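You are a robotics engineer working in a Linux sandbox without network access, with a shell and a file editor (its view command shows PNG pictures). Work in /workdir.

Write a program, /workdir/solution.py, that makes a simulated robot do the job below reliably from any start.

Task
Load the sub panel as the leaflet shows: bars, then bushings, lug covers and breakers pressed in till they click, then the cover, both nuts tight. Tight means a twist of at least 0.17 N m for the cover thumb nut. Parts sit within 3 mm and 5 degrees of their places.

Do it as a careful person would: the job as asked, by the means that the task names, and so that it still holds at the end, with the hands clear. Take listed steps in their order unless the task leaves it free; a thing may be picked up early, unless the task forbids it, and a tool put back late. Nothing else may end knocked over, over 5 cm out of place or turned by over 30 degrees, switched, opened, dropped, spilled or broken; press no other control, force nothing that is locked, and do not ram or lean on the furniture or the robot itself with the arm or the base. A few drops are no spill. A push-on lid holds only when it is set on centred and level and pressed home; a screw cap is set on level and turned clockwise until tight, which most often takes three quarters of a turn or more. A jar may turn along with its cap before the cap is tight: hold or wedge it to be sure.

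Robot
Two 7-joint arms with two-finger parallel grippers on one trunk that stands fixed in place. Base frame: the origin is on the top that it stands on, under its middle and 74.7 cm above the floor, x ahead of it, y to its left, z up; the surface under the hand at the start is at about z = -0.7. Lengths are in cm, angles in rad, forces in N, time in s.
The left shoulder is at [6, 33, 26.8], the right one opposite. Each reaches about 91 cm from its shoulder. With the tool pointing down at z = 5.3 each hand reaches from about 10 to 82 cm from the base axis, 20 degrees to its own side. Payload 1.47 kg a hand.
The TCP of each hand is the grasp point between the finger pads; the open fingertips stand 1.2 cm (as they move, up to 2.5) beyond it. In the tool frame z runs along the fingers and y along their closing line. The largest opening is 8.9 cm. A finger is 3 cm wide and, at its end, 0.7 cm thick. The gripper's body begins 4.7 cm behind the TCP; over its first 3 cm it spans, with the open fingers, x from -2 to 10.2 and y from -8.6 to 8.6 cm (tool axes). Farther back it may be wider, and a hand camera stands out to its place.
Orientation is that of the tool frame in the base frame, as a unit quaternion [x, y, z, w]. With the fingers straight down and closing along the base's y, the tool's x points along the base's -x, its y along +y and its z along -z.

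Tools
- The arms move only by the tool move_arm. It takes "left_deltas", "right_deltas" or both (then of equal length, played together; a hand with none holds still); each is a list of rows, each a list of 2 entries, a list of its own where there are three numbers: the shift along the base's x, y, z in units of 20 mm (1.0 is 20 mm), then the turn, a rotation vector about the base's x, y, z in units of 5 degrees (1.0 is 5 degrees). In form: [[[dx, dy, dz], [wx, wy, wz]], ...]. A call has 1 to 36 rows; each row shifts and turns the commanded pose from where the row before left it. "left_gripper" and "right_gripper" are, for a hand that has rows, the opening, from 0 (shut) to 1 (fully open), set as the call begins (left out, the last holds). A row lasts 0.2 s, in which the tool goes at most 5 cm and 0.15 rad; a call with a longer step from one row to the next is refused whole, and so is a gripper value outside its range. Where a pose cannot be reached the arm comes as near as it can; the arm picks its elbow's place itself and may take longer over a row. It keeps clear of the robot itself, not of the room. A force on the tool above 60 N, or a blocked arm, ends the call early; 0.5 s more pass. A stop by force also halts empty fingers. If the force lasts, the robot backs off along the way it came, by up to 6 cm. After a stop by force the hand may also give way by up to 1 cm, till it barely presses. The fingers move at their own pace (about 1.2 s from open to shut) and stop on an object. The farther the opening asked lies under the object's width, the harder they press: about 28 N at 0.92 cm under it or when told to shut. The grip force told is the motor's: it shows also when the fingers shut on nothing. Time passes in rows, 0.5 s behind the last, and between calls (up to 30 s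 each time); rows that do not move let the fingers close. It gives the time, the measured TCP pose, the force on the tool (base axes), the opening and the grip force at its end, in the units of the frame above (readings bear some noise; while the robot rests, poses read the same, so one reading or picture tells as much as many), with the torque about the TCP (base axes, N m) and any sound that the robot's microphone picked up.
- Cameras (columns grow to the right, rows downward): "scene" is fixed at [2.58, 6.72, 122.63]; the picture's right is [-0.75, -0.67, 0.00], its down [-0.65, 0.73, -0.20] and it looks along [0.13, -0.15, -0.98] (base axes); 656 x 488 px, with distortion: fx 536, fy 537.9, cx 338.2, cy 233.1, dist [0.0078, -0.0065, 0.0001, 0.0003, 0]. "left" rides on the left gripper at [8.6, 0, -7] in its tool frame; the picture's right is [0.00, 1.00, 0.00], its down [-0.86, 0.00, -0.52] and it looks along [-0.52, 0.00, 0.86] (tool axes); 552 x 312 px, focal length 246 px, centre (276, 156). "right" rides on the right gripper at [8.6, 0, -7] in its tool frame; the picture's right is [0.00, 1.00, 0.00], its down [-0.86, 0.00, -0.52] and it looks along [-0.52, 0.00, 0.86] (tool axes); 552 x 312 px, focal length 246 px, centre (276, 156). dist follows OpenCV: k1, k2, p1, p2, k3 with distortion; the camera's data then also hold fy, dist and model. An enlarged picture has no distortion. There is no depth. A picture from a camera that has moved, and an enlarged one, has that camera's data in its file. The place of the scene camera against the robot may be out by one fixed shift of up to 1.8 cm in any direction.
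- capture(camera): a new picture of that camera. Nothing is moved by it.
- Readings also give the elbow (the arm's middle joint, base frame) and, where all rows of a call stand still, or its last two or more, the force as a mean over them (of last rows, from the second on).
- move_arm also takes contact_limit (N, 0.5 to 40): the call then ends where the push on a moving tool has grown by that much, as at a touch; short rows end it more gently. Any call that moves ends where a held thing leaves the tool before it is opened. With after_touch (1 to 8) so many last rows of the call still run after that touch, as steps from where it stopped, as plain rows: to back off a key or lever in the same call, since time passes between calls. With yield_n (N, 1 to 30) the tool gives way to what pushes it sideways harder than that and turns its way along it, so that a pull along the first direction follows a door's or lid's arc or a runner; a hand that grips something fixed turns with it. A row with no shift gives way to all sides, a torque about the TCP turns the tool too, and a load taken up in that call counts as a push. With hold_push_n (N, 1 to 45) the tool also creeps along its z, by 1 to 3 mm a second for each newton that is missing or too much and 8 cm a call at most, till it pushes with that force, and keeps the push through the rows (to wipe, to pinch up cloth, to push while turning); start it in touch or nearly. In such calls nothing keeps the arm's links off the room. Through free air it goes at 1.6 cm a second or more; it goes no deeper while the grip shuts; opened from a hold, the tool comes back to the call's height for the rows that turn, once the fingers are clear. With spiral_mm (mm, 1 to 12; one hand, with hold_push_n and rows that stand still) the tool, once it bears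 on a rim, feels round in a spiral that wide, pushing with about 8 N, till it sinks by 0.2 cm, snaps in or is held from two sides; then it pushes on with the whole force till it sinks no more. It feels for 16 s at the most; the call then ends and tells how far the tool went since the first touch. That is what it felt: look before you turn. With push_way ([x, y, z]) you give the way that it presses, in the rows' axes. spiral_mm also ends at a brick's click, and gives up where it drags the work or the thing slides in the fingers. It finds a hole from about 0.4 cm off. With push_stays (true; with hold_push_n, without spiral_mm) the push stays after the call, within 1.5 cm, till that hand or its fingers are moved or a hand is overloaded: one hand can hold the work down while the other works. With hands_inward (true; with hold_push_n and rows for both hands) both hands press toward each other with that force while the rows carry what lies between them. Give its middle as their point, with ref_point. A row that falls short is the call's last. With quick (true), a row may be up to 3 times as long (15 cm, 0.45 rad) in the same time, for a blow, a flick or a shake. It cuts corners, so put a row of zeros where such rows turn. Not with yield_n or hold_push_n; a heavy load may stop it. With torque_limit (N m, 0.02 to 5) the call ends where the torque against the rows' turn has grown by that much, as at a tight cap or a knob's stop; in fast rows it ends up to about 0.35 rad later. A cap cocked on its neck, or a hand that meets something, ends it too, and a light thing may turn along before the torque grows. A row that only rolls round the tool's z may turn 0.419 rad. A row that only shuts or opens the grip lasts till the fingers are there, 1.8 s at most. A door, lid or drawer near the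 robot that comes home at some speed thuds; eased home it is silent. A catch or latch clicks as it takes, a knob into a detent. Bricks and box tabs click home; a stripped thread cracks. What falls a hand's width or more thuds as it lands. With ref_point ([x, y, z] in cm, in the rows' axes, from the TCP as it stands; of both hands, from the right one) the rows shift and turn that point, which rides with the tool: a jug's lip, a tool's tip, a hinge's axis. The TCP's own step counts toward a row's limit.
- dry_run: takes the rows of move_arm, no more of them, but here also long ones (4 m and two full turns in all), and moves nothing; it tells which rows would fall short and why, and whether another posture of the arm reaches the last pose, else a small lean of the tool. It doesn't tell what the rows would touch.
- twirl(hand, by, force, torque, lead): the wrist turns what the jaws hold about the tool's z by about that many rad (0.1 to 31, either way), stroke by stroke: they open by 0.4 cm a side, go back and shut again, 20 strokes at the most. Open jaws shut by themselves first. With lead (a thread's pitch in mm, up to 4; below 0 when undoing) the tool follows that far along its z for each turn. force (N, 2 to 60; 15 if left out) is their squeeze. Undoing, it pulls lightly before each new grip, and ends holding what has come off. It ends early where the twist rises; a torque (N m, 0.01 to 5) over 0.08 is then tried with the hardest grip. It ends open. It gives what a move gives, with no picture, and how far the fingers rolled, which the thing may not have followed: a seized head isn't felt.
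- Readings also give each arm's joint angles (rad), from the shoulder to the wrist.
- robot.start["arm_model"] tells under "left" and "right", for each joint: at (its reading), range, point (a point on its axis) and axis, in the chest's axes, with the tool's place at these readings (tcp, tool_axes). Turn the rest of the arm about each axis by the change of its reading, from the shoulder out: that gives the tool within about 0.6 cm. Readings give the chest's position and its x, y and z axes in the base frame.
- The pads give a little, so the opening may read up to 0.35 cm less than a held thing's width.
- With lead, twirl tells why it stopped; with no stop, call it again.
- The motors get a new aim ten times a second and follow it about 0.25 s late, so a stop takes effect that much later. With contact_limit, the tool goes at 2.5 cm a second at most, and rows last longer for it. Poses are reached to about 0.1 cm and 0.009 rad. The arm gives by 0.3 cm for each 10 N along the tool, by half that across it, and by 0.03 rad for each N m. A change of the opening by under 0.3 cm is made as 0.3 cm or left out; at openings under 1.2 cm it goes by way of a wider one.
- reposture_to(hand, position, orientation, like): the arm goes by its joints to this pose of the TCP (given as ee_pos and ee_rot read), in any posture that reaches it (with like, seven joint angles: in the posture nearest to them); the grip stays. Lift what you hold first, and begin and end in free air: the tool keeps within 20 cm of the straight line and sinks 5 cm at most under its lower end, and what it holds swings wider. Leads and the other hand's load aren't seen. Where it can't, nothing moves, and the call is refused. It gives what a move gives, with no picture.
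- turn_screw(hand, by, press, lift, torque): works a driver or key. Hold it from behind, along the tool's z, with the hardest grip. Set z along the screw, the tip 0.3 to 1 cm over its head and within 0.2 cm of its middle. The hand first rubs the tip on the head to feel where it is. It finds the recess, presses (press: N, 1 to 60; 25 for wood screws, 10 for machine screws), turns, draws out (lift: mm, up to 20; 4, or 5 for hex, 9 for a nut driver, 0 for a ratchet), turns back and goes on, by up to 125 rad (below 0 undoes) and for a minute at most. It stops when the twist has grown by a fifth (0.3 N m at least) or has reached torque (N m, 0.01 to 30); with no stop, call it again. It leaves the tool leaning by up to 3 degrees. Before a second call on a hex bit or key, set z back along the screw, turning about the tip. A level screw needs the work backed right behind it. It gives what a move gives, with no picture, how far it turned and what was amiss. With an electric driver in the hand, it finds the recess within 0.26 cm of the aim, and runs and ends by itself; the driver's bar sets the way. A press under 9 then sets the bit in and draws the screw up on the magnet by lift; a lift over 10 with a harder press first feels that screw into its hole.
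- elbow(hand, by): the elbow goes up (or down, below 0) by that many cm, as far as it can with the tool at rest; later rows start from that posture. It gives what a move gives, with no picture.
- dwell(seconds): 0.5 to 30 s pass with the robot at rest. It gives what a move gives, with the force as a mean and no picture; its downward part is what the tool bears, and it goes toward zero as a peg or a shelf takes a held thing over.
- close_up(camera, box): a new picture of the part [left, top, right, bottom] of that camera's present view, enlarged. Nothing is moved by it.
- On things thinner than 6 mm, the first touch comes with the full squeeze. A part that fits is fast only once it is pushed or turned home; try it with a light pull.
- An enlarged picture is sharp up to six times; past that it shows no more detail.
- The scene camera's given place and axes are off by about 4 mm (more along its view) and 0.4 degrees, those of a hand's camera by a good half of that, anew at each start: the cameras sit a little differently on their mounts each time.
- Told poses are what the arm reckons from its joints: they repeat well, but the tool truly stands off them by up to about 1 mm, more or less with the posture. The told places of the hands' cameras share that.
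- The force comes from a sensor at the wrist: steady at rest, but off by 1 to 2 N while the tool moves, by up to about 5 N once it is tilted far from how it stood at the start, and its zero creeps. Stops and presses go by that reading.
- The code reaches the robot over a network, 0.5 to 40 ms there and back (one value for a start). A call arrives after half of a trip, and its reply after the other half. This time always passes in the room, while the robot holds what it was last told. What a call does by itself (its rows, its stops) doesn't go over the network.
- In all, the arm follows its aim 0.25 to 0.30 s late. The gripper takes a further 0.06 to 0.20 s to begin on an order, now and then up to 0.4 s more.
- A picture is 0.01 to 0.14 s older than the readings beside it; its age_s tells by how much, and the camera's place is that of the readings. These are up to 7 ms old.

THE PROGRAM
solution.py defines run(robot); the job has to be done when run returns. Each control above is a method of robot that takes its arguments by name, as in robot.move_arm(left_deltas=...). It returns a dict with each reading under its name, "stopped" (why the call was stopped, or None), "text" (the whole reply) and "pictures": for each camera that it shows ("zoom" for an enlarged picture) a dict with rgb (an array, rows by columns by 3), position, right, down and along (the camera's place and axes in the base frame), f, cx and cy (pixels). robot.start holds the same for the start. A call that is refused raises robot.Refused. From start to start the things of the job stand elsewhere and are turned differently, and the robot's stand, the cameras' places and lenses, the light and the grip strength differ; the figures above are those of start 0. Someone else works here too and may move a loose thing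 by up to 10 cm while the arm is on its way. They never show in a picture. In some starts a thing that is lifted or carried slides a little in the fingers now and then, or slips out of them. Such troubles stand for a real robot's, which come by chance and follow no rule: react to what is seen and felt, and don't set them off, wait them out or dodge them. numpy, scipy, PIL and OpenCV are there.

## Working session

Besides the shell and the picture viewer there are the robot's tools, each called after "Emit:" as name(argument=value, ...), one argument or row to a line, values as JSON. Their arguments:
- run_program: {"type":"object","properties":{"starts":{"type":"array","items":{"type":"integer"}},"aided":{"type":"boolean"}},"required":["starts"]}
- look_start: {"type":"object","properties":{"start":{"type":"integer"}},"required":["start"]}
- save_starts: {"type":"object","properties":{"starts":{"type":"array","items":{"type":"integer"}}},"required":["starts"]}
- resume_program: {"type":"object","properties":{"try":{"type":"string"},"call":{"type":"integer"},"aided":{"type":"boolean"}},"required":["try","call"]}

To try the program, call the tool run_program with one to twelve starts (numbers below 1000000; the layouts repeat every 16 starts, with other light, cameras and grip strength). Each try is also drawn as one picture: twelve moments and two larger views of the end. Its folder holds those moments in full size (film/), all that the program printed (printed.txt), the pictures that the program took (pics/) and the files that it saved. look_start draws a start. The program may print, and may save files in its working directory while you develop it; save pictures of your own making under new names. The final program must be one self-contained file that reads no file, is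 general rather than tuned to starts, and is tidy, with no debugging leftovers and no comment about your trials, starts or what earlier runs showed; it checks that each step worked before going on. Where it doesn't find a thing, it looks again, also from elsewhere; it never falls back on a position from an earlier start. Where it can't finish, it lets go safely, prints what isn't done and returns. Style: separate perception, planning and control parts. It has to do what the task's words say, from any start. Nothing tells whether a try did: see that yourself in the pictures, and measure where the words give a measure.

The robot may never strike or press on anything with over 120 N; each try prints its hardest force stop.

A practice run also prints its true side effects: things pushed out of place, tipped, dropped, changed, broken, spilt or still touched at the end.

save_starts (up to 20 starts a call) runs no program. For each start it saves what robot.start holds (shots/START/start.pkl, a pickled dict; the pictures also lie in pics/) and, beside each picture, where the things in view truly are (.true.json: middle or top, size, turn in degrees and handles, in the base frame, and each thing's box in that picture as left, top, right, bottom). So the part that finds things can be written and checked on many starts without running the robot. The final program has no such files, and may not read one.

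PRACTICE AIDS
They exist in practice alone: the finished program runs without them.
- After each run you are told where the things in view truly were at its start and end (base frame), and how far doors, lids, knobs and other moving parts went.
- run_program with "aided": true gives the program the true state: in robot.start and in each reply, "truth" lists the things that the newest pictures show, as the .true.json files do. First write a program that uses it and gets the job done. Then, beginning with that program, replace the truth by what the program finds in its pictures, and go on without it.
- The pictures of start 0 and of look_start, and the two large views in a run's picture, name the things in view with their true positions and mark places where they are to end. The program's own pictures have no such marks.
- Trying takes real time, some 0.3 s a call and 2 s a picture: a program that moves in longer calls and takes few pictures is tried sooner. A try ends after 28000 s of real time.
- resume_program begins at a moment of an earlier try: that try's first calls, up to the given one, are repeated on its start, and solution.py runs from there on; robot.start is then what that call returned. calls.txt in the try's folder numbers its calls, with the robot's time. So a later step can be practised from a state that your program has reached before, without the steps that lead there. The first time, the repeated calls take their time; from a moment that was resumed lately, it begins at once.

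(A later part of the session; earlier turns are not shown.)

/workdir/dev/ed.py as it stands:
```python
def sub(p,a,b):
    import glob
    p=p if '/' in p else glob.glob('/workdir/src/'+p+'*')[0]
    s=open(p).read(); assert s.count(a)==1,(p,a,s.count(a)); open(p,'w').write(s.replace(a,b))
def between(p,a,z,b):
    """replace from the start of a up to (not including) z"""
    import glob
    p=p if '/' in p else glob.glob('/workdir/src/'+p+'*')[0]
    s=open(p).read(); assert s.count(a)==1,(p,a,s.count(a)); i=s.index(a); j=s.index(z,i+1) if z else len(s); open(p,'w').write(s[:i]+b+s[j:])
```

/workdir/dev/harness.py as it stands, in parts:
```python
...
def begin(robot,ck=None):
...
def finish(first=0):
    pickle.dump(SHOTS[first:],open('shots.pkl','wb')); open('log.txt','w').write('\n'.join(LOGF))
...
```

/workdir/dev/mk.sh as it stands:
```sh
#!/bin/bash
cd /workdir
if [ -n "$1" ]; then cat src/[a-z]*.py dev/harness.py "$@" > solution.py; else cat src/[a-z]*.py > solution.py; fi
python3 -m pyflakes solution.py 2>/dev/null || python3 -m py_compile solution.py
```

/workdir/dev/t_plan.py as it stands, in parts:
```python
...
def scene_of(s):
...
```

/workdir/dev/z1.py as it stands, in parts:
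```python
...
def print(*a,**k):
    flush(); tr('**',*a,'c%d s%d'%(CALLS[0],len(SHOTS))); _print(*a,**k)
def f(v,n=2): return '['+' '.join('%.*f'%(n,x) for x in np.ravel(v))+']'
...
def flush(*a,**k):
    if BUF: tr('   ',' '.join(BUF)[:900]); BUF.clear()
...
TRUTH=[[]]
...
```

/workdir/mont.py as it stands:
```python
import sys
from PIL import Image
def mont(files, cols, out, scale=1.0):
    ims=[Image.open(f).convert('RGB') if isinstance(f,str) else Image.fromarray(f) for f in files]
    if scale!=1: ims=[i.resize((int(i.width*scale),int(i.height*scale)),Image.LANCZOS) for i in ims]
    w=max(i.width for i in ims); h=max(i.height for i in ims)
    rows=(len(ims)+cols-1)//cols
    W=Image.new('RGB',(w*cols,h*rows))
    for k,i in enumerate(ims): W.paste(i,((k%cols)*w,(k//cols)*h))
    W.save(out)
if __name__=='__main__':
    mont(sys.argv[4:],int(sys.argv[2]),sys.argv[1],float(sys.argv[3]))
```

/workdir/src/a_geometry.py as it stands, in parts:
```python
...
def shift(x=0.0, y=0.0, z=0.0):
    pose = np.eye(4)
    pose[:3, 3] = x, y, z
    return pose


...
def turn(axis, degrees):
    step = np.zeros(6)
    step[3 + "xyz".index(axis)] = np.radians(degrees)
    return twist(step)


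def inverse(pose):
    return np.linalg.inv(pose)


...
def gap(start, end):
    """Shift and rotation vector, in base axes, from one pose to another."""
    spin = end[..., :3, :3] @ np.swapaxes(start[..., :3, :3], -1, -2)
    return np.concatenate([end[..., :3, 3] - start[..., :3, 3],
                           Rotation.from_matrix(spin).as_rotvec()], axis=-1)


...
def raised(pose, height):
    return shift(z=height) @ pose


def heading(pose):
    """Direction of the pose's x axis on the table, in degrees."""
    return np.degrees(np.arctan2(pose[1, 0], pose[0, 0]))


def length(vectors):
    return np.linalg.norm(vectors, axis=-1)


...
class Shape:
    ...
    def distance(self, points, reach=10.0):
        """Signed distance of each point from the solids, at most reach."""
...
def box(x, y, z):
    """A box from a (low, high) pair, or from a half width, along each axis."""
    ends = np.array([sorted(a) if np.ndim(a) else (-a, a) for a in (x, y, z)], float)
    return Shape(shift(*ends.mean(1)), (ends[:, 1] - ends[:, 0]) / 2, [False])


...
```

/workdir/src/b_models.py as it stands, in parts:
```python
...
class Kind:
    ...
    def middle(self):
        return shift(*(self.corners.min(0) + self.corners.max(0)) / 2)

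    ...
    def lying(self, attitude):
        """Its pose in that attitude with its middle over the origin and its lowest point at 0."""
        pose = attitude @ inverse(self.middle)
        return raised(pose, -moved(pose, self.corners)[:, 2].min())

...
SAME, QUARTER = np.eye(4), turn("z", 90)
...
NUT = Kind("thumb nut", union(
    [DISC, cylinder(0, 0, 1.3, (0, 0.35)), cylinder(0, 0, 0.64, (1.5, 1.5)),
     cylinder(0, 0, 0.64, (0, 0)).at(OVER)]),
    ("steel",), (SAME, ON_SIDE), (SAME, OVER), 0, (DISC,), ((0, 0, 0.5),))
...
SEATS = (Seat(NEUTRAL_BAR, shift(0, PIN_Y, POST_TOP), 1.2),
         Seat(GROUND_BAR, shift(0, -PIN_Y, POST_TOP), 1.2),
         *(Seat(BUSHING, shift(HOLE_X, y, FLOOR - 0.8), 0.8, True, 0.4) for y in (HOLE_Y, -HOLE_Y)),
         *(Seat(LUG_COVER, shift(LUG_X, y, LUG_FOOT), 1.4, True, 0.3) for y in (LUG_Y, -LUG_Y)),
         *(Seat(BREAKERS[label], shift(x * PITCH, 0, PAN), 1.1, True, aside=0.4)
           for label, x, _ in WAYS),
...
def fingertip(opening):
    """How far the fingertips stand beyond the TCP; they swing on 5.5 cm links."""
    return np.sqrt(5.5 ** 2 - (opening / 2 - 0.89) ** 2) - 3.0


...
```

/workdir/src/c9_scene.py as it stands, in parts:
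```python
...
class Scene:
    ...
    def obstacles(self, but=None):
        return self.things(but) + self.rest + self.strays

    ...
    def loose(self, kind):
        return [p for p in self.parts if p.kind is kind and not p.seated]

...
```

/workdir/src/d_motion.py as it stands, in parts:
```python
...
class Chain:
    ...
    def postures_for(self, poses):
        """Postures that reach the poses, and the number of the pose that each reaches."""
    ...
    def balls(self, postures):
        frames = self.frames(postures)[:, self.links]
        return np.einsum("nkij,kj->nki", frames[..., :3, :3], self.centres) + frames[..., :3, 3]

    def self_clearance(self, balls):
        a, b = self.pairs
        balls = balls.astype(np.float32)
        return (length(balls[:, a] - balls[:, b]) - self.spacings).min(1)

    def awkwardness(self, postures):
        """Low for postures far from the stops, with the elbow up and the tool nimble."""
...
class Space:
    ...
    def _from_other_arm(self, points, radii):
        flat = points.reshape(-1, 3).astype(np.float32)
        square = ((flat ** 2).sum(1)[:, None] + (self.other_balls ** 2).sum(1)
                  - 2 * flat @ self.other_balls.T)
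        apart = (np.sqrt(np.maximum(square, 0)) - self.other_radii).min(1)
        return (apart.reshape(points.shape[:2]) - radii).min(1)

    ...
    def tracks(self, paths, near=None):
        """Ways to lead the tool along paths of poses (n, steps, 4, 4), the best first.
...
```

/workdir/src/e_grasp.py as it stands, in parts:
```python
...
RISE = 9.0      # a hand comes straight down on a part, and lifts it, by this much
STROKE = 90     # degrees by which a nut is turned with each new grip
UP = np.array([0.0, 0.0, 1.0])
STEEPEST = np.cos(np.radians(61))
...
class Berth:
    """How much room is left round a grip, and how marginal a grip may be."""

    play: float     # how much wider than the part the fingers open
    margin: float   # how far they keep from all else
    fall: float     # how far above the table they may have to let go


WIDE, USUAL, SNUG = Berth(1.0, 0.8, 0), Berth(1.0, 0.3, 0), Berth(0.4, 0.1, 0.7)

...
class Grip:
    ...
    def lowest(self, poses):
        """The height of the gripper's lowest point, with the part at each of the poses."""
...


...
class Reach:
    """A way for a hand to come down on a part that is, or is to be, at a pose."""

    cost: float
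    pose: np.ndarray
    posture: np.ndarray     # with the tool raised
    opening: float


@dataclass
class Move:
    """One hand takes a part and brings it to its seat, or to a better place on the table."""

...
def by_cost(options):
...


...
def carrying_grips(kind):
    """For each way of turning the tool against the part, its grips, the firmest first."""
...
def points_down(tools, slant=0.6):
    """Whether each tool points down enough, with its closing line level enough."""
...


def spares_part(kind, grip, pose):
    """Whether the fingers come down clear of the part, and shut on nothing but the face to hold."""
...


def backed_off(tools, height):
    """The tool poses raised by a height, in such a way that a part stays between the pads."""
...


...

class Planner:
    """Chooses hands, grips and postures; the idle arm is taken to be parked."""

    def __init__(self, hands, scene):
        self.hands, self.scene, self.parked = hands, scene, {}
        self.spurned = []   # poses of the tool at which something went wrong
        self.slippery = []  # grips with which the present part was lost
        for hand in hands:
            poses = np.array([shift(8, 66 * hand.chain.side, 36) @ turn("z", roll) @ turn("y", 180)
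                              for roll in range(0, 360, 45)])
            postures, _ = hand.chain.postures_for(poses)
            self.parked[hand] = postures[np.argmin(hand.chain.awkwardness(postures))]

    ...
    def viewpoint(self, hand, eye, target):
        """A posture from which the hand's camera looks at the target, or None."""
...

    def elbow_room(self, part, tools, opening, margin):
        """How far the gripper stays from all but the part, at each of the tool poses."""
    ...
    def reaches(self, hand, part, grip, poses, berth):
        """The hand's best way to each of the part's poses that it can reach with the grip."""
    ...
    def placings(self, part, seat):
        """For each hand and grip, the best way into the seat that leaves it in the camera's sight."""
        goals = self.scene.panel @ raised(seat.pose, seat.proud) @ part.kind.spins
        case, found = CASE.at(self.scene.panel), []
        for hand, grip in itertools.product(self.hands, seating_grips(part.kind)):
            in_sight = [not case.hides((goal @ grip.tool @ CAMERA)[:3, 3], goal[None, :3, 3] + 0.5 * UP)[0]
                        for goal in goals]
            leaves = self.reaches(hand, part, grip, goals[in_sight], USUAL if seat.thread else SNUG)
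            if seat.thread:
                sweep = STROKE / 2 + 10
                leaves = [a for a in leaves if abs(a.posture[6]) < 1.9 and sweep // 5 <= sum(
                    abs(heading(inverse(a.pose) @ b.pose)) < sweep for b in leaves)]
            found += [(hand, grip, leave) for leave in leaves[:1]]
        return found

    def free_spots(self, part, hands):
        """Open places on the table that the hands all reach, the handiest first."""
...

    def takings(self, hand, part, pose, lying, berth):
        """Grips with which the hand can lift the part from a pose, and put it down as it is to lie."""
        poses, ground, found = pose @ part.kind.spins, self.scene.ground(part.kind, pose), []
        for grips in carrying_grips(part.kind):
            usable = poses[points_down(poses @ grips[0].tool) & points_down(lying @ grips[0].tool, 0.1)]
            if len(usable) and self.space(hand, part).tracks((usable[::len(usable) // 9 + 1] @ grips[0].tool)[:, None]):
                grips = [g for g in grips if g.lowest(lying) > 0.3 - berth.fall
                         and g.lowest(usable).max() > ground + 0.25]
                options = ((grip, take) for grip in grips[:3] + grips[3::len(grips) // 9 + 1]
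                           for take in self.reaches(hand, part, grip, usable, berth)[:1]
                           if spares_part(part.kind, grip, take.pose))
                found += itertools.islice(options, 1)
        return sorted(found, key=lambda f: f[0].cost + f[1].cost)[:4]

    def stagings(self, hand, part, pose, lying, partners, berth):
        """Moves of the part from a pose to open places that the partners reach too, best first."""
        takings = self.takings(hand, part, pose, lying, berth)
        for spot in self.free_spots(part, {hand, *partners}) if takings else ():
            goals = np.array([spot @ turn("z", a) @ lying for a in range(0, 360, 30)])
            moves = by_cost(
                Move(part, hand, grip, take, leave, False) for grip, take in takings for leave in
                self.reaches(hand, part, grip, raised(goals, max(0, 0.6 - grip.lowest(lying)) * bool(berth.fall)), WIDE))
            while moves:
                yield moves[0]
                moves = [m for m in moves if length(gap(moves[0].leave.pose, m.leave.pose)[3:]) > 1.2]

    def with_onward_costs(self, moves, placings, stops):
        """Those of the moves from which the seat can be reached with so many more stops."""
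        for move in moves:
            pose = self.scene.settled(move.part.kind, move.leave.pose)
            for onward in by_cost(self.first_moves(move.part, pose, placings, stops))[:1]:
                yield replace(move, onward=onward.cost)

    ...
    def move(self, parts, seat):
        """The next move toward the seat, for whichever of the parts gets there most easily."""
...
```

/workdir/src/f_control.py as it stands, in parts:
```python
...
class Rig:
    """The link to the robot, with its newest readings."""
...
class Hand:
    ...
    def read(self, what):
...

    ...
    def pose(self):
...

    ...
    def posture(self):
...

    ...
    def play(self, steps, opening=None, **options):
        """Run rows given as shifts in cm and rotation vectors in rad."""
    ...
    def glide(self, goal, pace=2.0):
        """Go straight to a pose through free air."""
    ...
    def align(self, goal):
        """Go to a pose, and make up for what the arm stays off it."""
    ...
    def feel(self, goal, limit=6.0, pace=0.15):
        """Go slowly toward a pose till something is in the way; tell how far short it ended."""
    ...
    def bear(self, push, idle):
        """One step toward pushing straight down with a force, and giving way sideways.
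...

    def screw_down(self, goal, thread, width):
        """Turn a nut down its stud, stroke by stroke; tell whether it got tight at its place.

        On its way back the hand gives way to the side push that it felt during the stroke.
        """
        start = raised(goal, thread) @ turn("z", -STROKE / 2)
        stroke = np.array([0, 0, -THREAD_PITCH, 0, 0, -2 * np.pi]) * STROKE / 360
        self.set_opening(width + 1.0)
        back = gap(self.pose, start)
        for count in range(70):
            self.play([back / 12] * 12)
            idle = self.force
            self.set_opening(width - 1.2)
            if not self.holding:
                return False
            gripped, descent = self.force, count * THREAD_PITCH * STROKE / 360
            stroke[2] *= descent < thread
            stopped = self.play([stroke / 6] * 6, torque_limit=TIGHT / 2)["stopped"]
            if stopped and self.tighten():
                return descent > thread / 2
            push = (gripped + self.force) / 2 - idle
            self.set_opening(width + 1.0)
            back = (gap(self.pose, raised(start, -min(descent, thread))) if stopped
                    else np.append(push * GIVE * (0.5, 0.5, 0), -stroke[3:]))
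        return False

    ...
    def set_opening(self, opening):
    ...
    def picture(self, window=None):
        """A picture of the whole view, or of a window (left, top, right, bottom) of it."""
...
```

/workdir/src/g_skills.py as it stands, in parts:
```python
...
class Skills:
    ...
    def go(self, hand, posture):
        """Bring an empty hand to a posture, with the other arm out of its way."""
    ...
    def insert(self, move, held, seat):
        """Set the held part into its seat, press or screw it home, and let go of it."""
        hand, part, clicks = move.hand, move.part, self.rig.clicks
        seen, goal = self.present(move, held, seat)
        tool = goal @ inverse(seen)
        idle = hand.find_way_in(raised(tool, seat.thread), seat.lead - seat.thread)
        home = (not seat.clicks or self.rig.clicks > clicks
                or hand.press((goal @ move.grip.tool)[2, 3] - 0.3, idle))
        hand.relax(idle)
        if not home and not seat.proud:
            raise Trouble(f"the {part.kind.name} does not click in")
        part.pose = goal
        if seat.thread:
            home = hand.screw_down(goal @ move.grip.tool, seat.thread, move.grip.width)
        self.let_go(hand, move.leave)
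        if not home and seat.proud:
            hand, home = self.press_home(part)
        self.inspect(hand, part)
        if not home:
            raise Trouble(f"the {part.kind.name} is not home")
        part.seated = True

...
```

View /workdir/pics/a.png

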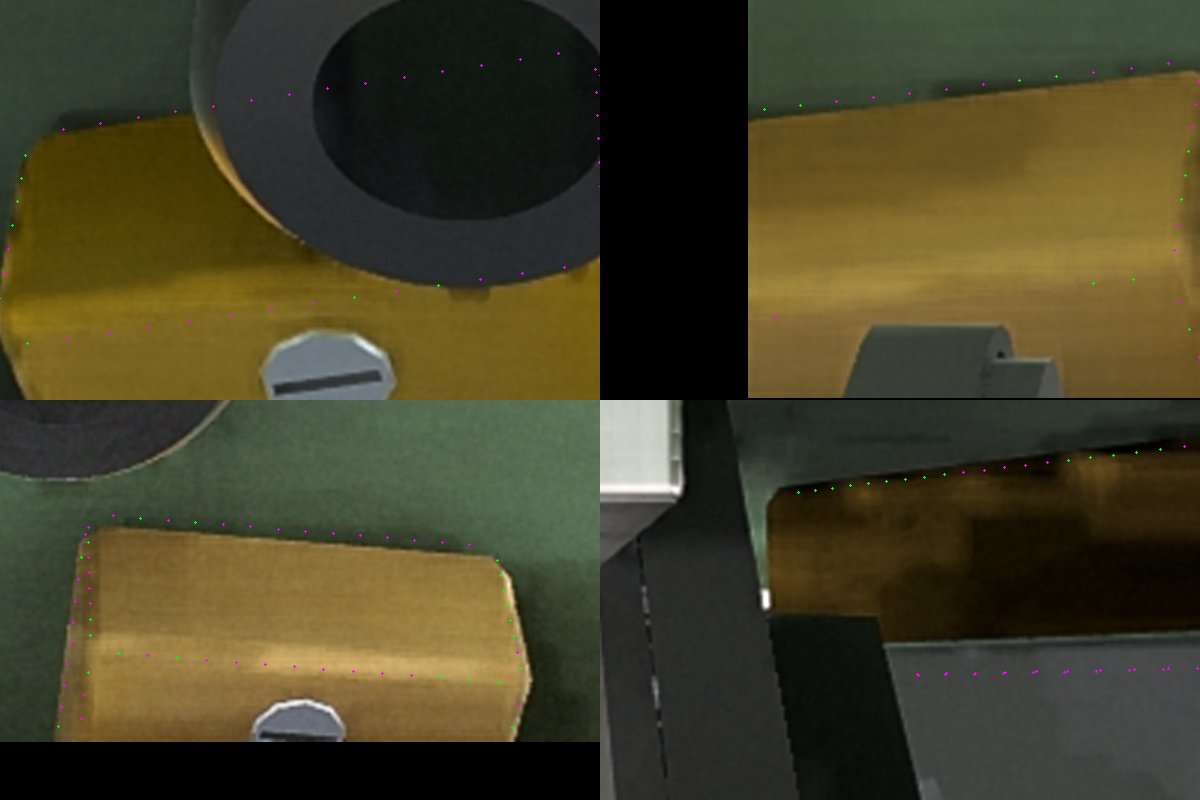

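```bash
cd /workdir
cat > dev/r.py <<'E'
from ed import *
sub('e_',"STROKE = 90     # degrees by which a nut is turned with each new grip\n","")
sub('e_',"""    opening: float


@dataclass
class Move""","""    opening: float
    stroke: float = 0.0     # degrees through which the hand has room to turn a nut there


@dataclass
class Move""")
between('e_',"            if seat.thread:\n                sweep","            found += [(hand","""            if seat.thread:
                leaves = by_cost(with_strokes(leaves))
""")
sub('e_',"class Planner:",'''def with_strokes(reaches):
    """Those of the reaches, 10 degrees apart, about which the hand can turn to and fro."""
    for stroke, reach in itertools.product((90, 60, 30), reaches):
        steps = (stroke + 10) // 20
        beside = sum(abs(heading(inverse(reach.pose) @ r.pose)) < 10 * steps + 5 for r in reaches)
        if beside > 2 * steps and abs(reach.posture[6]) < 2.7 - np.radians(stroke) / 2:
            yield replace(reach, stroke=stroke, cost=reach.cost + (90 - stroke) / 5)


class Planner:''')
between('e_',"    def takings(self","    def with_onward_costs",'''    def takings(self, hand, part, pose, lying, berth):
        """Grips with which the hand can lift the part from a pose, and put it down as it is to lie."""
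        poses, ground = pose @ part.kind.spins, self.scene.ground(part.kind, pose)
        space, found = self.space(hand, part), []
        for grips in carrying_grips(part.kind):
            tool = grips[0].tool
            usable = poses[points_down(poses @ tool) & points_down(lying @ tool, 0.1)]
            if len(usable) and space.tracks((usable[::len(usable) // 9 + 1] @ tool)[:, None]):
                grips = [g for g in grips if g.lowest(lying) > 0.3 - berth.fall
                         and g.lowest(usable).max() > ground + 0.25]
                options = ((grip, take) for grip in grips[:3] + grips[3::len(grips) // berth.grips + 1]
                           for take in self.reaches(hand, part, grip, usable, berth)[:1]
                           if spares_part(part.kind, grip, take.pose))
                found += itertools.islice(options, 1)
        return sorted(found, key=lambda f: f[0].cost + f[1].cost)[:4]

    def stagings(self, hand, part, pose, lying, partners, berth):
        """Moves of the part from a pose to open places that the partners reach too, best first."""
        takings = self.takings(hand, part, pose, lying, berth)
        for spot in self.free_spots(part, {hand, *partners}) if takings else ():
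            goals, moves = np.array([spot @ turn("z", a) @ lying for a in range(0, 360, 30)]), []
            for grip, take in takings:
                fall = np.clip(0.6 - grip.lowest(lying), 0, berth.fall)
                moves += [Move(part, hand, grip, take, leave, False)
                          for leave in self.reaches(hand, part, grip, raised(goals, fall), WIDE)]
            while moves:
                best = by_cost(moves)[0]
                yield best
                moves = [m for m in moves if length(gap(best.leave.pose, m.leave.pose)[3:]) > 1.2]

''')
sub('e_',"""they may have to let go

""","""they may have to let go
    grips: int = 9  # how many grips from one direction are worth a try

""")
sub('e_',"Berth(0.4, 0.1, 0.7)","Berth(0.4, 0.1, 0.7, 40)")
sub('f_',"def screw_down(self, goal, thread, width):","def screw_down(self, goal, thread, width, degrees):")
s=open('/workdir/src/f_control.py').read().replace('STROKE','degrees').replace('for count in range(70):','for count in range(15 * 360 // degrees):'); open('/workdir/src/f_control.py','w').write(s)
sub('g_',"seat.thread, move.grip.width)","seat.thread, move.grip.width,\n                                   move.leave.stroke)")
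sub('e_',"stroke: float = 0.0     #","stroke: int = 0         #")
E
cd dev; python3 r.py; time (python3 t_plan.py 21 & python3 t_plan.py 24; wait)
```

```text
24 y-24 t32 neu:R13|gro:R15|bus:R14|bus:L(w3t45)12 R17|lug:L8|lug:R(w2t52)12 L6|60:R(w8t30)7 R8|20:R(w8t30)8 R12|15:R12|30:R(w8t45)6 R12|GFI:R(w8t45)7 R15|15:R(w8t45)7 R14|cov:L(w5t14)15|thu:R5|thu:R22
21 y14 t127 neu:L10|gro:R9|bus:L8|bus:L15|lug:L10|lug:R10|60:R(w8t45)6 R5|20:L(w8t15)9 R(w8t45)7 R7|15:L(w6t0)6 R(w8t45)7 R7|30:R(w8t30)4 L(w8t45)7 L5|GFI:R(w8t45)7 R7|15:R(w8t45)5 R(w8t30)10 R7|cov:L(w5t5)9|thu:L(w3t7)11 L6|thu:!!no hand can ge
real	2m7.460s
user	3m4.411s
sys	0m0.773s
```

```bash
cd /workdir; cat > dev/r.py <<'E'
from t_plan import *
s,xy=21,(15.5,29.2)
for cover in (0,1):
    S=scene_of(s); rig=Rig(R); pl=Planner(list(rig.hands.values()),S)
    for seat in SEATS[:-3+cover]:
        p=S.loose(seat.kind)[0]; p.pose=S.panel@seat.pose; p.seated=True
    part=min(S.loose(NUT),key=lambda p:length(p.middle[:2]-xy)); poses=part.pose@NUT.spins; out=[]
    for grips in carrying_grips(NUT):
      if not points_down(part.pose@grips[0].tool): continue
      for g in grips:
        if g.lowest(part.pose)<S.table+0.1: continue
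        room=pl.elbow_room(part,poses@g.tool,3.0,-0.05)
        for k in np.flatnonzero(room>-0.05):
            T=poses[k]@g.tool; paths=np.stack([backed_off(T[None],h) for h in (RISE,RISE/2,0)],1)
            out.append((round(float(room[k]),2),round(np.degrees(np.arccos(-T[2,2].clip(-1,1)))),round(heading(T)),round(float(g.lowest(part.pose)-S.table),2),round(float(g.cost),1),[len(pl.space(h,part).tracks(paths)) for h in pl.hands],[len(h.chain.postures_for(T[None])[0]) for h in pl.hands]))
    print(cover,len(out)); [print('  ',o) for o in sorted(out)[::-1][:8]]
    for h in pl.hands: print(h.name,[(g.cost,t.cost) for g,t in pl.takings(h,part,part.pose,NUT.lying(SAME),SNUG)])
E
cd dev; time python3 r.py
```

```text
0 34
   (0.54, 15, -10, 0.15, 6.2, [0, 0], [2, 6])
   (0.54, 15, -10, 0.15, 6.2, [0, 0], [2, 6])
   (0.5, 15, -10, 0.24, 6.1, [0, 0], [2, 6])
   (0.5, 15, -10, 0.24, 6.1, [0, 0], [2, 6])
   (0.37, 15, 10, 0.15, 6.2, [0, 0], [1, 6])
   (0.37, 15, 10, 0.15, 6.2, [0, 0], [1, 6])
   (0.28, 15, -10, 0.33, 6.0, [0, 0], [2, 6])
   (0.28, 15, -10, 0.33, 6.0, [0, 0], [2, 6])
left []
right []
1 14
   (0.19, 15, 10, 0.24, 6.1, [0, 0], [0, 6])
   (0.19, 15, 10, 0.24, 6.1, [0, 0], [0, 6])
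   (0.06, 15, 10, 0.15, 6.2, [0, 0], [1, 6])
   (0.06, 15, 10, 0.15, 6.2, [0, 0], [1, 6])
   (-0.01, 8, -20, 0.1, 6.4, [0, 0], [0, 6])
   (-0.01, 7, -20, 0.1, 6.4, [0, 0], [0, 6])
   (-0.02, 22, 10, 0.26, 6.2, [1, 0], [3, 6])
   (-0.02, 22, 10, 0.26, 6.2, [1, 0], [3, 6])
left []
right []
real	0m10.375s
user	0m13.062s
sys	0m0.191s
```

```bash
cd /workdir; cat > dev/r.py <<'E'
from t_plan import *
s,xy=21,(15.5,29.2)
S=scene_of(s); rig=Rig(R); pl=Planner(list(rig.hands.values()),S)
for h in pl.hands:
    b=h.chain.balls(pl.parked[h][None])[0]; print(h.name,pl.parked[h],h.chain.limits.T); print(b[h.chain.links==2][[0,4]],b[h.chain.links==4][0])
for seat in SEATS[:-3]:
    p=S.loose(seat.kind)[0]; p.pose=S.panel@seat.pose; p.seated=True
part=min(S.loose(NUT),key=lambda p:length(p.middle[:2]-xy))
for yaw in (-10,10):
  T=shift(*xy,S.table+1.1)@turn('z',180+yaw)@turn('y',165)@shift(1,0,0.5-fingertip(2.64))
  for h in pl.hands:
    sp=pl.space(h,part); c=h.chain
    for hh in (0,9):
      q=c.postures_for(raised(T,hh)[None])[0]
      if not len(q): print(h.name,'none'); continue
      b=c.balls(q); L=(c.links>=2)&(c.links<7)
      print(yaw,h.name,hh,'obst',(sp.obstacles.distance(b[:,L],12)-c.radii[L]).min(1).round(1),'self',(c.self_clearance(b)+1).round(1),'other',(sp._from_other_arm(b,c.radii)-1.5).round(1))
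E
cd dev; time python3 r.py
```

```text
left [-1.511 -0.491  0.     2.125  0.     1.508  0.06 ] [[-3.054 -2.025 -3.054 -0.052 -3.054 -1.658 -3.054]
 [ 3.054  2.059  3.054  3.159  3.054  3.107  3.054]]
[[14.495 32.49  26.791]
 [14.183 27.309 36.49 ]] [-3.029 24.321 55.114]
right [-1.51  -0.492  0.     2.125 -0.     1.508 -1.51 ] [[-3.054 -2.025 -3.054 -0.052 -3.054 -1.658 -3.054]
 [ 3.054  2.059  3.054  3.159  3.054  3.107  3.054]]
[[ 14.474 -32.486  26.789]
 [ 14.16  -27.303  36.487]] [ -3.051 -24.331  55.094]
-10 left 0 obst [6.3 6.3] self [3.3 2.7] other [39.8 37.8]
-10 left 9 obst [6.8 6.  6.8 6.8] self [ 3.3 -0.5  3.3 -0.9] other [44.6 27.8 36.4 37.4]
-10 right 0 obst [ 6.3  6.3  6.3  0.6  6.3 -4. ] self [19.8 19.4 19.8 18.2 19.3 14.9] other [-1.1 -1.7 -1.1 -2.3 -1.1 -2.4]
-10 right 9 obst [ 6.8  6.8  6.8  3.4  6.8 -2. ] self [19.1 18.7 19.2 17.6 18.8 14.6] other [-3.3 -3.7 -3.3 -4.8 -3.3 -5.4]
10 left 0 obst [6.3] self [3.4] other [39.8]
10 left 9 obst [6.8 3.3 6.8 6.8] self [ 3.3 -0.7  3.3 -1.7] other [44.2 26.5 39.7 36. ]
10 right 0 obst [ 6.3  6.3  6.3  1.   6.3 -2.6] self [19.3 18.9 19.2 17.8 18.5 14.9] other [-2.3 -3.1 -2.  -3.8 -2.  -4. ]
10 right 9 obst [ 6.8  6.8  6.8  3.4  6.8 -1.2] self [18.5 18.1 18.4 17.  17.8 14.3] other [-4.1 -4.9 -4.1 -6.  -4.1 -6.6]
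real	0m0.594s
user	0m0.742s
sys	0m0.044s
```

```bash
cd /workdir; cat > dev/r.py <<'E'
from lib import *
ims=[cv2.resize(cv2.imread(f'/workdir/shots/{s}/pics/000_scene.png'),(328,244)) for s in range(16)]
cv2.imwrite('/workdir/pics/a.png',np.vstack([np.hstack(ims[k:k+4]) for k in range(0,16,4)]))
E
cd dev; python3 r.py
```

```text
(no output)
```

View /workdir/pics/a.png

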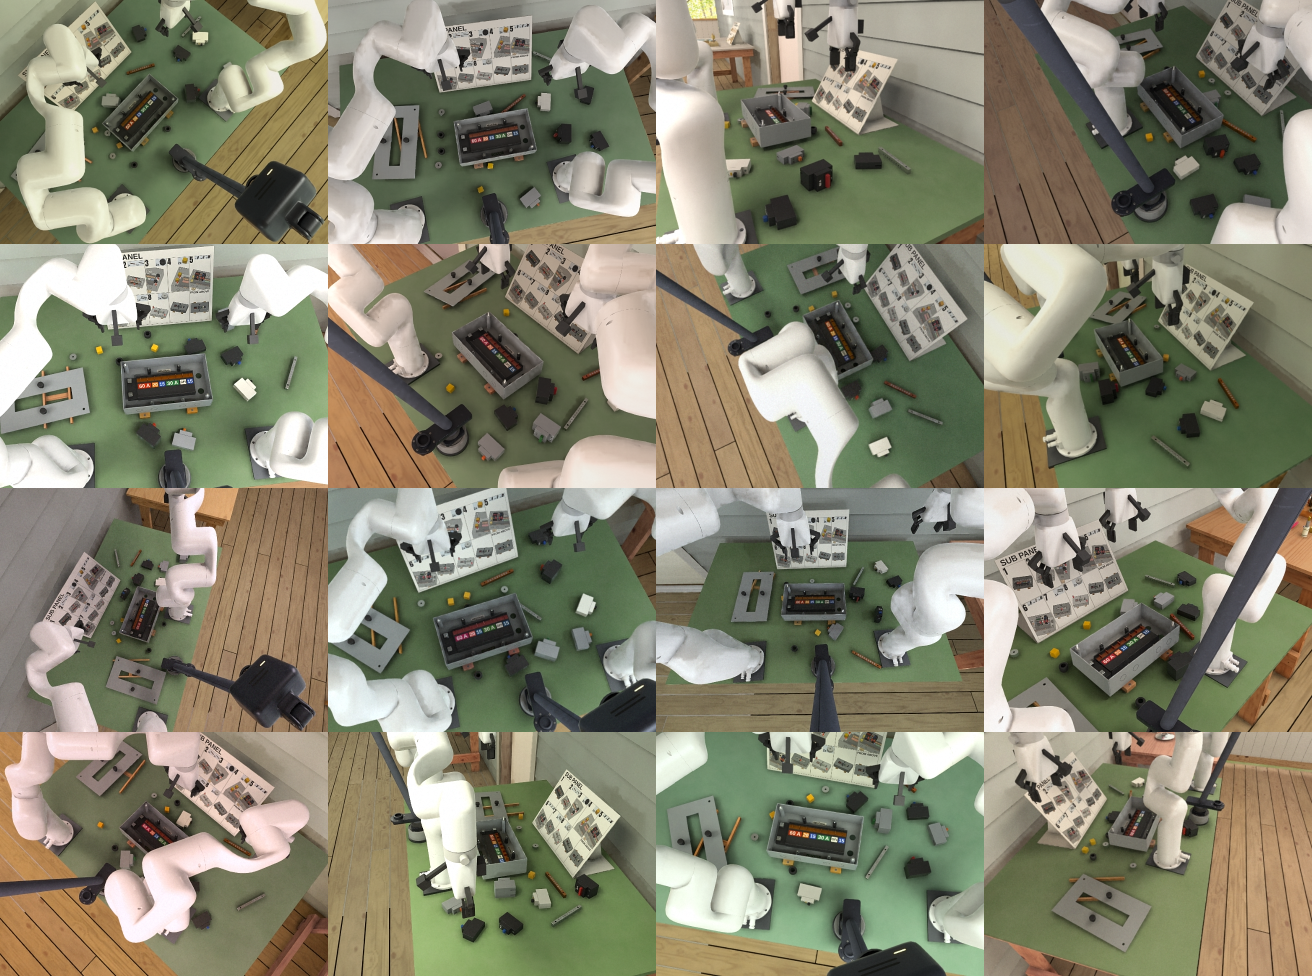

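View /workdir/runs/040_start21/film.png

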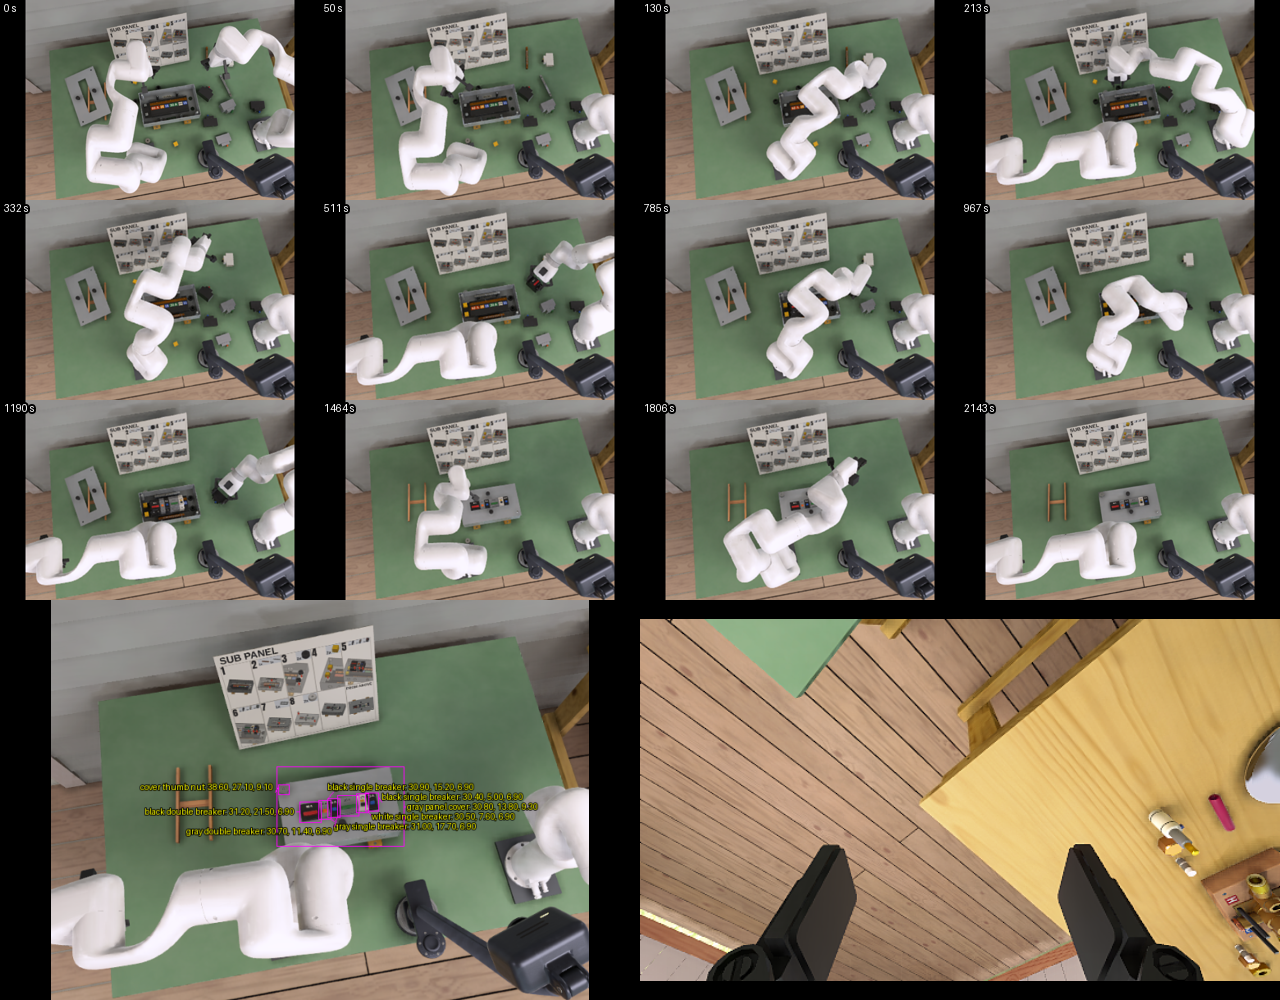

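```bash
cd /workdir; cat > dev/r.py <<'E'
from ed import *
sub('e_',"shift(8, 66 * hand.chain.side, 36)","shift(-25, 58 * hand.chain.side, 40)")
E
cd dev; python3 r.py; cat > x2.py <<'E'
def run(robot):
    job=begin(robot); S=job.scene; sk=job.skills; pl=job.planner
    S.strays = box((-10, 90), 120, (-5, 11)) + box((49, 90), 120, (0, 28))
    try:
      hand=job.rig.hands['left']
      sk.go(hand,pl.viewpoint(hand,(30,10,47),(36,10,0))); hand.picture(); ALL=list(TRUTH[0])
      for nm,top in (('cover thumb nut',0.75),('yellow lug cover',1.04)):
        c=np.array(min((t['centre'] for t in ALL if t['name']==nm),key=lambda c:abs(c[0]-46)))
        def now():
            hand.picture(); t=min((t for t in TRUTH[0] if t['name']==nm),key=lambda t:length(t['centre']-c)); return np.array(t['centre']),t['tilt']
        if nm!='cover thumb nut' : continue
        hand.set_opening(0); base=turn('z',180)@turn('y',180)
        T=shift(*c[:2],16)@base; q,_=hand.chain.postures_for(T[None]); S.strays=box((-10, 90), 120, (-5, 9))+box((60, 90), 120, (0, 28))
        T=shift(*c[:2],16)@turn('y',180); q,_=hand.chain.postures_for(T[None]); base=turn('y',180)
        sk.go(hand,q[np.argmin(hand.chain.awkwardness(q))]); c,_=now()
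        for name,rot,off,push,d in (('flat3',SAME,(0,0),3,(0,1.5)),('flat10',SAME,(0,0),10,(0,-1.5)),('half4',SAME,(-1.3,0),4,(1.5,0)),('half4back',SAME,(1.3,0),4,(-1.5,0)),('lean5',turn('x',5),(-1.3,0),4,(1.5,0)),('lean5back',turn('x',5),(1.3,0),8,(-1.5,0)),('pitch5',turn('y',5),(-1.3,0),4,(1.5,0))):
            T=shift(*c[:2],c[2]+top)@rot@base@shift(*off,-fingertip(0))
            hand.glide(raised(T,hand.height-T[2,3])); hand.feel(raised(T,1),6,0.5); hand.align(raised(T,1)); idle=hand.force
            s=hand.feel(raised(T,-0.5),3,0.06)
            hand.bear(push,idle); F=hand.bear(push,idle)
            hand.play([np.r_[d,0,0,0,0]/10]*10); F2=hand.force-idle
            hand.glide(raised(hand.pose,4)); c2,tilt=now(); print(name,f(F,1),f(F2,1),'moved',f(c2-c,1),tilt); c=c2
    except Trouble as e: print('FAILED',e)
    finally: flush(); finish()
E
./mk.sh dev/z1.py dev/x2.py
```

```text
(no output)
```

Emit:
run_program(
  starts=[22,24,26,29],
  aided=true,
)

```text
start 22: the program ran to its end; ended at 100 s after 64 calls; force stops 1, the hardest at 74 N; side effects: none; picture: runs/045_start22/film.png
truly, at the start (base frame, cm): silver neutral bar middle [45.2, -60.0, 0.4], turned 129.0 degrees; copper ground bar middle [42.9, -45.6, 0.4], turned -57.0 degrees; gray panel cover middle [44.5, 22.3, 2.3], turned 175.0 degrees; black double breaker middle [24.5, -37.1, 2.1], turned -66.0 degrees; gray single breaker middle [12.9, -14.3, 0.8], turned -31.0 degrees; black single breaker middle [43.8, -28.9, 0.8], turned -56.0 degrees; gray double breaker middle [30.9, -47.3, 2.1], turned 111.0 degrees; white single breaker middle [23.0, -61.5, 0.8], turned -69.0 degrees; black single breaker middle [11.4, -44.7, 0.8], turned 110.0 degrees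; black cable bushing middle [10.1, 13.0, 0.7], turned 87.0 degrees; yellow lug cover middle [42.2, 7.4, 0.6], turned 168.0 degrees; cover thumb nut middle [43.9, -9.0, 0.3], turned -20.0 degrees; black cable bushing middle [22.6, 9.2, 0.7], turned 74.0 degrees; yellow lug cover middle [29.0, 5.7, 0.6], turned -92.0 degrees; cover thumb nut middle [44.5, -0.8, 0.3], turned 119.0 degrees; leaflet middle [64.8, -16.9, 12.8], turned -93.0 degrees
truly, at the end (base frame, cm): silver neutral bar middle [45.2, -60.0, 0.4], turned 129.0 degrees; copper ground bar middle [42.9, -45.6, 0.4], turned -57.0 degrees; gray panel cover middle [44.5, 22.3, 2.3], turned 175.0 degrees; black double breaker middle [24.5, -37.1, 2.1], turned -66.0 degrees; gray single breaker middle [12.9, -14.3, 0.8], turned -31.0 degrees; black single breaker middle [43.8, -28.9, 0.8], turned -56.0 degrees; gray double breaker middle [30.9, -47.3, 2.1], turned 111.0 degrees; white single breaker middle [23.0, -61.5, 0.8], turned -69.0 degrees; black cable bushing middle [10.1, 13.0, 0.7], turned 87.0 degrees; yellow lug cover middle [42.2, 7.4, 0.6], turned 168.0 degrees; cover thumb nut middle [43.9, -9.0, 0.3], turned -20.0 degrees; black cable bushing middle [22.6, 9.2, 0.7], turned 74.0 degrees; yellow lug cover middle [29.0, 5.7, 0.6], turned -92.0 degrees; cover thumb nut middle [44.3, -0.6, 0.3], turned 116.0 degrees; panel cover rest middle [40.4, 22.2, 0.3], turned -100.0 degrees; leaflet middle [64.8, -16.9, 12.8], turned -93.0 degrees
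flat3 [-0.1 0.3 2.5] [-0.3 -1.3 3.0] moved [-0.1 1.5 0.0] 0
flat10 [-3.8 3.2 8.7] [-0.2 4.2 7.2] moved [0.2 -1.3 0.0] 0
half4 [-2.0 1.3 4.7] [-7.8 1.3 6.1] moved [1.1 -0.2 0.0] 0
half4back [-1.0 0.7 2.5] [1.7 0.4 3.6] moved [-1.4 0.0 0.0] 0
lean5 [-1.4 0.7 4.4] [-1.3 -0.7 3.7] moved [0.0 0.1 0.0] 0
FAILED the left arm was stopped: stopped in row 2 (left hand): the force on the tool passed its limit at 74 N (the readings are from after the stop); the commanded pose is now the measured one

start 24: the program ran to its end; ended at 115 s after 69 calls; force stops 0; side effects: none; picture: runs/045_start24/film.png
truly, at the start (base frame, cm): silver neutral bar middle [56.9, -59.2, 0.1], turned 120.0 degrees; copper ground bar middle [44.0, -62.8, 0.1], turned 78.0 degrees; gray panel cover middle [19.6, 13.3, 1.9], turned 177.0 degrees; black double breaker middle [37.9, -46.8, 1.8], turned 17.0 degrees; gray single breaker middle [23.7, -61.2, 0.5], turned 31.0 degrees; black single breaker middle [42.3, -34.9, 2.6], turned 166.0 degrees; gray double breaker middle [10.9, -71.6, 1.8], turned -145.0 degrees; white single breaker middle [21.7, -49.8, 0.5], turned -51.0 degrees; black single breaker middle [34.4, -60.3, 0.5], turned -67.0 degrees; black cable bushing middle [17.2, -4.5, 0.5], turned -115.0 degrees; yellow lug cover middle [38.8, -18.1, 0.4], turned 6.0 degrees; cover thumb nut middle [44.5, -14.6, 0.1], turned -121.0 degrees; black cable bushing middle [12.5, -22.3, 0.5], turned 90.0 degrees; yellow lug cover middle [36.8, -5.2, 0.4], turned 49.0 degrees; cover thumb nut middle [41.3, -8.9, 0.1], turned 75.0 degrees; leaflet middle [61.4, -24.3, 12.6], turned -97.0 degrees
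truly, at the end (base frame, cm): silver neutral bar middle [56.9, -59.2, 0.1], turned 120.0 degrees; copper ground bar middle [44.0, -62.8, 0.1], turned 78.0 degrees; gray panel cover middle [19.6, 13.3, 1.9], turned 177.0 degrees; black double breaker middle [37.9, -46.8, 1.8], turned 17.0 degrees; gray single breaker middle [23.7, -61.2, 0.5], turned 31.0 degrees; black single breaker middle [42.3, -34.9, 2.6], turned 166.0 degrees; gray double breaker middle [10.9, -71.6, 1.8], turned -145.0 degrees; white single breaker middle [21.7, -49.8, 0.5], turned -51.0 degrees; black single breaker middle [34.4, -60.3, 0.5], turned -67.0 degrees; black cable bushing middle [17.2, -4.5, 0.5], turned -115.0 degrees; yellow lug cover middle [38.8, -18.1, 0.4], turned 6.0 degrees; cover thumb nut middle [44.8, -24.5, 0.1], turned -115.0 degrees; black cable bushing middle [12.5, -22.3, 0.5], turned 90.0 degrees; yellow lug cover middle [36.8, -5.2, 0.4], turned 49.0 degrees; cover thumb nut middle [40.6, -10.5, 0.1], turned 73.0 degrees; leaflet middle [61.4, -24.3, 12.6], turned -97.0 degrees
flat3 [0.6 0.2 -0.6] [0.5 0.2 -0.4] moved [-3.2 5.7 0.0] 0
flat10 [-0.9 -0.6 6.3] [0.1 1.8 8.0] moved [0.0 -1.4 0.0] 0
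half4 [0.3 -0.2 2.6] [-8.4 1.0 6.9] moved [0.9 -0.2 0.0] 0
half4back [0.4 -0.2 2.7] [1.2 1.0 2.7] moved [-1.5 0.0 0.0] 0
lean5 [0.0 0.5 2.7] [-0.4 -0.1 2.5] moved [1.4 0.1 0.0] 0
lean5back [-0.8 1.7 6.8] [1.6 0.3 5.3] moved [-1.4 0.0 0.0] 0
pitch5 [0.5 0.6 4.5] [0.5 -0.4 2.1] moved [-0.1 -0.1 0.0] 0

start 26: the program ran to its end; ended at 77 s after 51 calls; force stops 1, the hardest at 61 N; side effects: none; picture: runs/045_start26/film.png
truly, at the start (base frame, cm): silver neutral bar middle [47.2, -25.0, 0.1], turned -34.0 degrees; copper ground bar middle [1.1, -19.8, 0.1], turned 55.0 degrees; gray panel cover middle [40.0, 34.4, 2.0], turned -4.0 degrees; black double breaker middle [34.2, -21.2, 1.8], turned -168.0 degrees; gray single breaker middle [16.0, -6.9, 0.5], turned 2.0 degrees; black single breaker middle [21.9, -30.1, 2.6], turned -107.0 degrees; gray double breaker middle [22.1, -44.8, 1.8], turned -41.0 degrees; white single breaker middle [52.1, -38.6, 0.5], turned 139.0 degrees; black single breaker middle [40.4, -44.9, 0.5], turned -133.0 degrees; black cable bushing middle [45.1, 16.9, 0.4], turned 164.0 degrees; yellow lug cover middle [15.6, 1.2, 0.3], turned 139.0 degrees; cover thumb nut middle [46.1, 2.3, 0.0], turned -176.0 degrees; black cable bushing middle [8.9, 12.6, 0.4], turned -150.0 degrees; cover thumb nut middle [43.5, 7.6, 0.0], turned 63.0 degrees
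truly, at the end (base frame, cm): silver neutral bar middle [47.2, -25.0, 0.1], turned -34.0 degrees; copper ground bar middle [1.1, -19.8, 0.1], turned 55.0 degrees; gray panel cover middle [40.0, 34.4, 2.0], turned -4.0 degrees; black double breaker middle [34.2, -21.2, 1.8], turned -168.0 degrees; gray single breaker middle [16.0, -6.9, 0.5], turned 2.0 degrees; black single breaker middle [21.9, -30.1, 2.6], turned -107.0 degrees; gray double breaker middle [22.1, -44.8, 1.8], turned -41.0 degrees; white single breaker middle [52.1, -38.6, 0.5], turned 139.0 degrees; black single breaker middle [40.4, -44.9, 0.5], turned -133.0 degrees; black cable bushing middle [45.1, 16.9, 0.4], turned 164.0 degrees; yellow lug cover middle [15.6, 1.2, 0.3], turned 139.0 degrees; cover thumb nut middle [44.5, -5.5, 0.0], turned -173.0 degrees; cover thumb nut middle [44.1, 6.2, 0.0], turned 62.0 degrees; leaflet middle [66.0, 1.4, 12.6], turned -93.0 degrees; panel cover rest middle [44.8, 31.7, 0.0], turned -107.0 degrees
flat3 [0.2 -0.1 0.2] [0.2 -0.1 0.0] moved [-2.6 5.3 0.0] 0
flat10 [-2.8 1.5 8.5] [-0.1 3.1 7.5] moved [0.0 -1.3 0.0] 0
half4 [-0.5 0.1 2.7] [-1.1 -0.6 2.9] moved [1.4 -0.1 0.0] 0
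FAILED the left arm was stopped: stopped in row 2 (left hand): the force on the tool passed its limit at 61 N (the readings are from after the stop); the commanded pose is now the measured one

start 29: the program ran to its end; ended at 118 s after 77 calls; force stops 0; side effects: none; picture: runs/045_start29/film.png
truly, at the start (base frame, cm): silver neutral bar middle [43.9, -63.7, -0.1], turned 20.0 degrees; copper ground bar middle [46.6, -48.1, -0.1], turned -83.0 degrees; gray panel cover middle [36.5, 15.6, 1.8], turned -99.0 degrees; black double breaker middle [55.5, -54.2, 1.6], turned -135.0 degrees; gray single breaker middle [7.4, -48.7, 0.4], turned -41.0 degrees; black single breaker middle [10.4, -60.1, 0.4], turned 164.0 degrees; gray double breaker middle [26.7, -45.5, 1.6], turned 106.0 degrees; white single breaker middle [37.7, -53.8, 0.4], turned -162.0 degrees; black single breaker middle [22.9, -62.4, 0.4], turned -124.0 degrees; yellow lug cover middle [50.3, 2.0, 0.2], turned -22.0 degrees; cover thumb nut middle [48.2, -23.3, -0.1], turned -81.0 degrees; black cable bushing middle [15.9, -24.3, 0.3], turned -40.0 degrees; yellow lug cover middle [39.7, -40.7, 0.2], turned 42.0 degrees; cover thumb nut middle [45.9, -7.7, -0.1], turned 56.0 degrees; panel cover rest middle [42.4, 10.5, -0.2], turned -94.0 degrees
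truly, at the end (base frame, cm): silver neutral bar middle [43.9, -63.7, -0.1], turned 20.0 degrees; copper ground bar middle [46.6, -48.1, -0.1], turned -83.0 degrees; gray panel cover middle [36.5, 15.6, 1.8], turned -99.0 degrees; black double breaker middle [55.5, -54.2, 1.6], turned -135.0 degrees; gray single breaker middle [7.4, -48.7, 0.4], turned -41.0 degrees; black single breaker middle [10.4, -60.1, 0.4], turned 164.0 degrees; gray double breaker middle [26.7, -45.5, 1.6], turned 106.0 degrees; white single breaker middle [37.7, -53.8, 0.4], turned -162.0 degrees; black single breaker middle [22.9, -62.4, 0.4], turned -124.0 degrees; yellow lug cover middle [50.3, 2.0, 0.2], turned -22.0 degrees; cover thumb nut middle [48.2, -23.3, -0.1], turned -81.0 degrees; black cable bushing middle [15.9, -24.3, 0.3], turned -40.0 degrees; yellow lug cover middle [39.7, -40.7, 0.2], turned 42.0 degrees; cover thumb nut middle [45.3, -7.5, -0.1], turned 59.0 degrees; panel cover rest middle [42.4, 10.5, -0.2], turned -94.0 degrees; leaflet middle [64.1, -25.0, 12.4], turned -89.0 degrees
flat3 [0.2 -0.2 2.5] [0.3 -0.7 2.5] moved [0.0 1.6 0.0] 0
flat10 [-1.2 0.3 6.7] [0.5 1.7 8.0] moved [0.0 -1.5 0.0] 0
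half4 [0.5 -0.5 3.4] [-1.3 -0.4 4.0] moved [1.3 0.0 0.0] 0
half4back [0.2 -0.1 2.8] [0.9 0.0 2.7] moved [-1.5 0.1 0.0] 0
lean5 [0.1 0.0 2.5] [-1.1 0.4 4.2] moved [1.5 0.0 0.0] 0
lean5back [-0.8 1.1 6.4] [1.4 0.0 5.3] moved [-1.6 0.0 0.0] 0
pitch5 [0.2 0.1 3.8] [-0.1 0.2 0.6] moved [-0.3 0.0 0.0] 0
```

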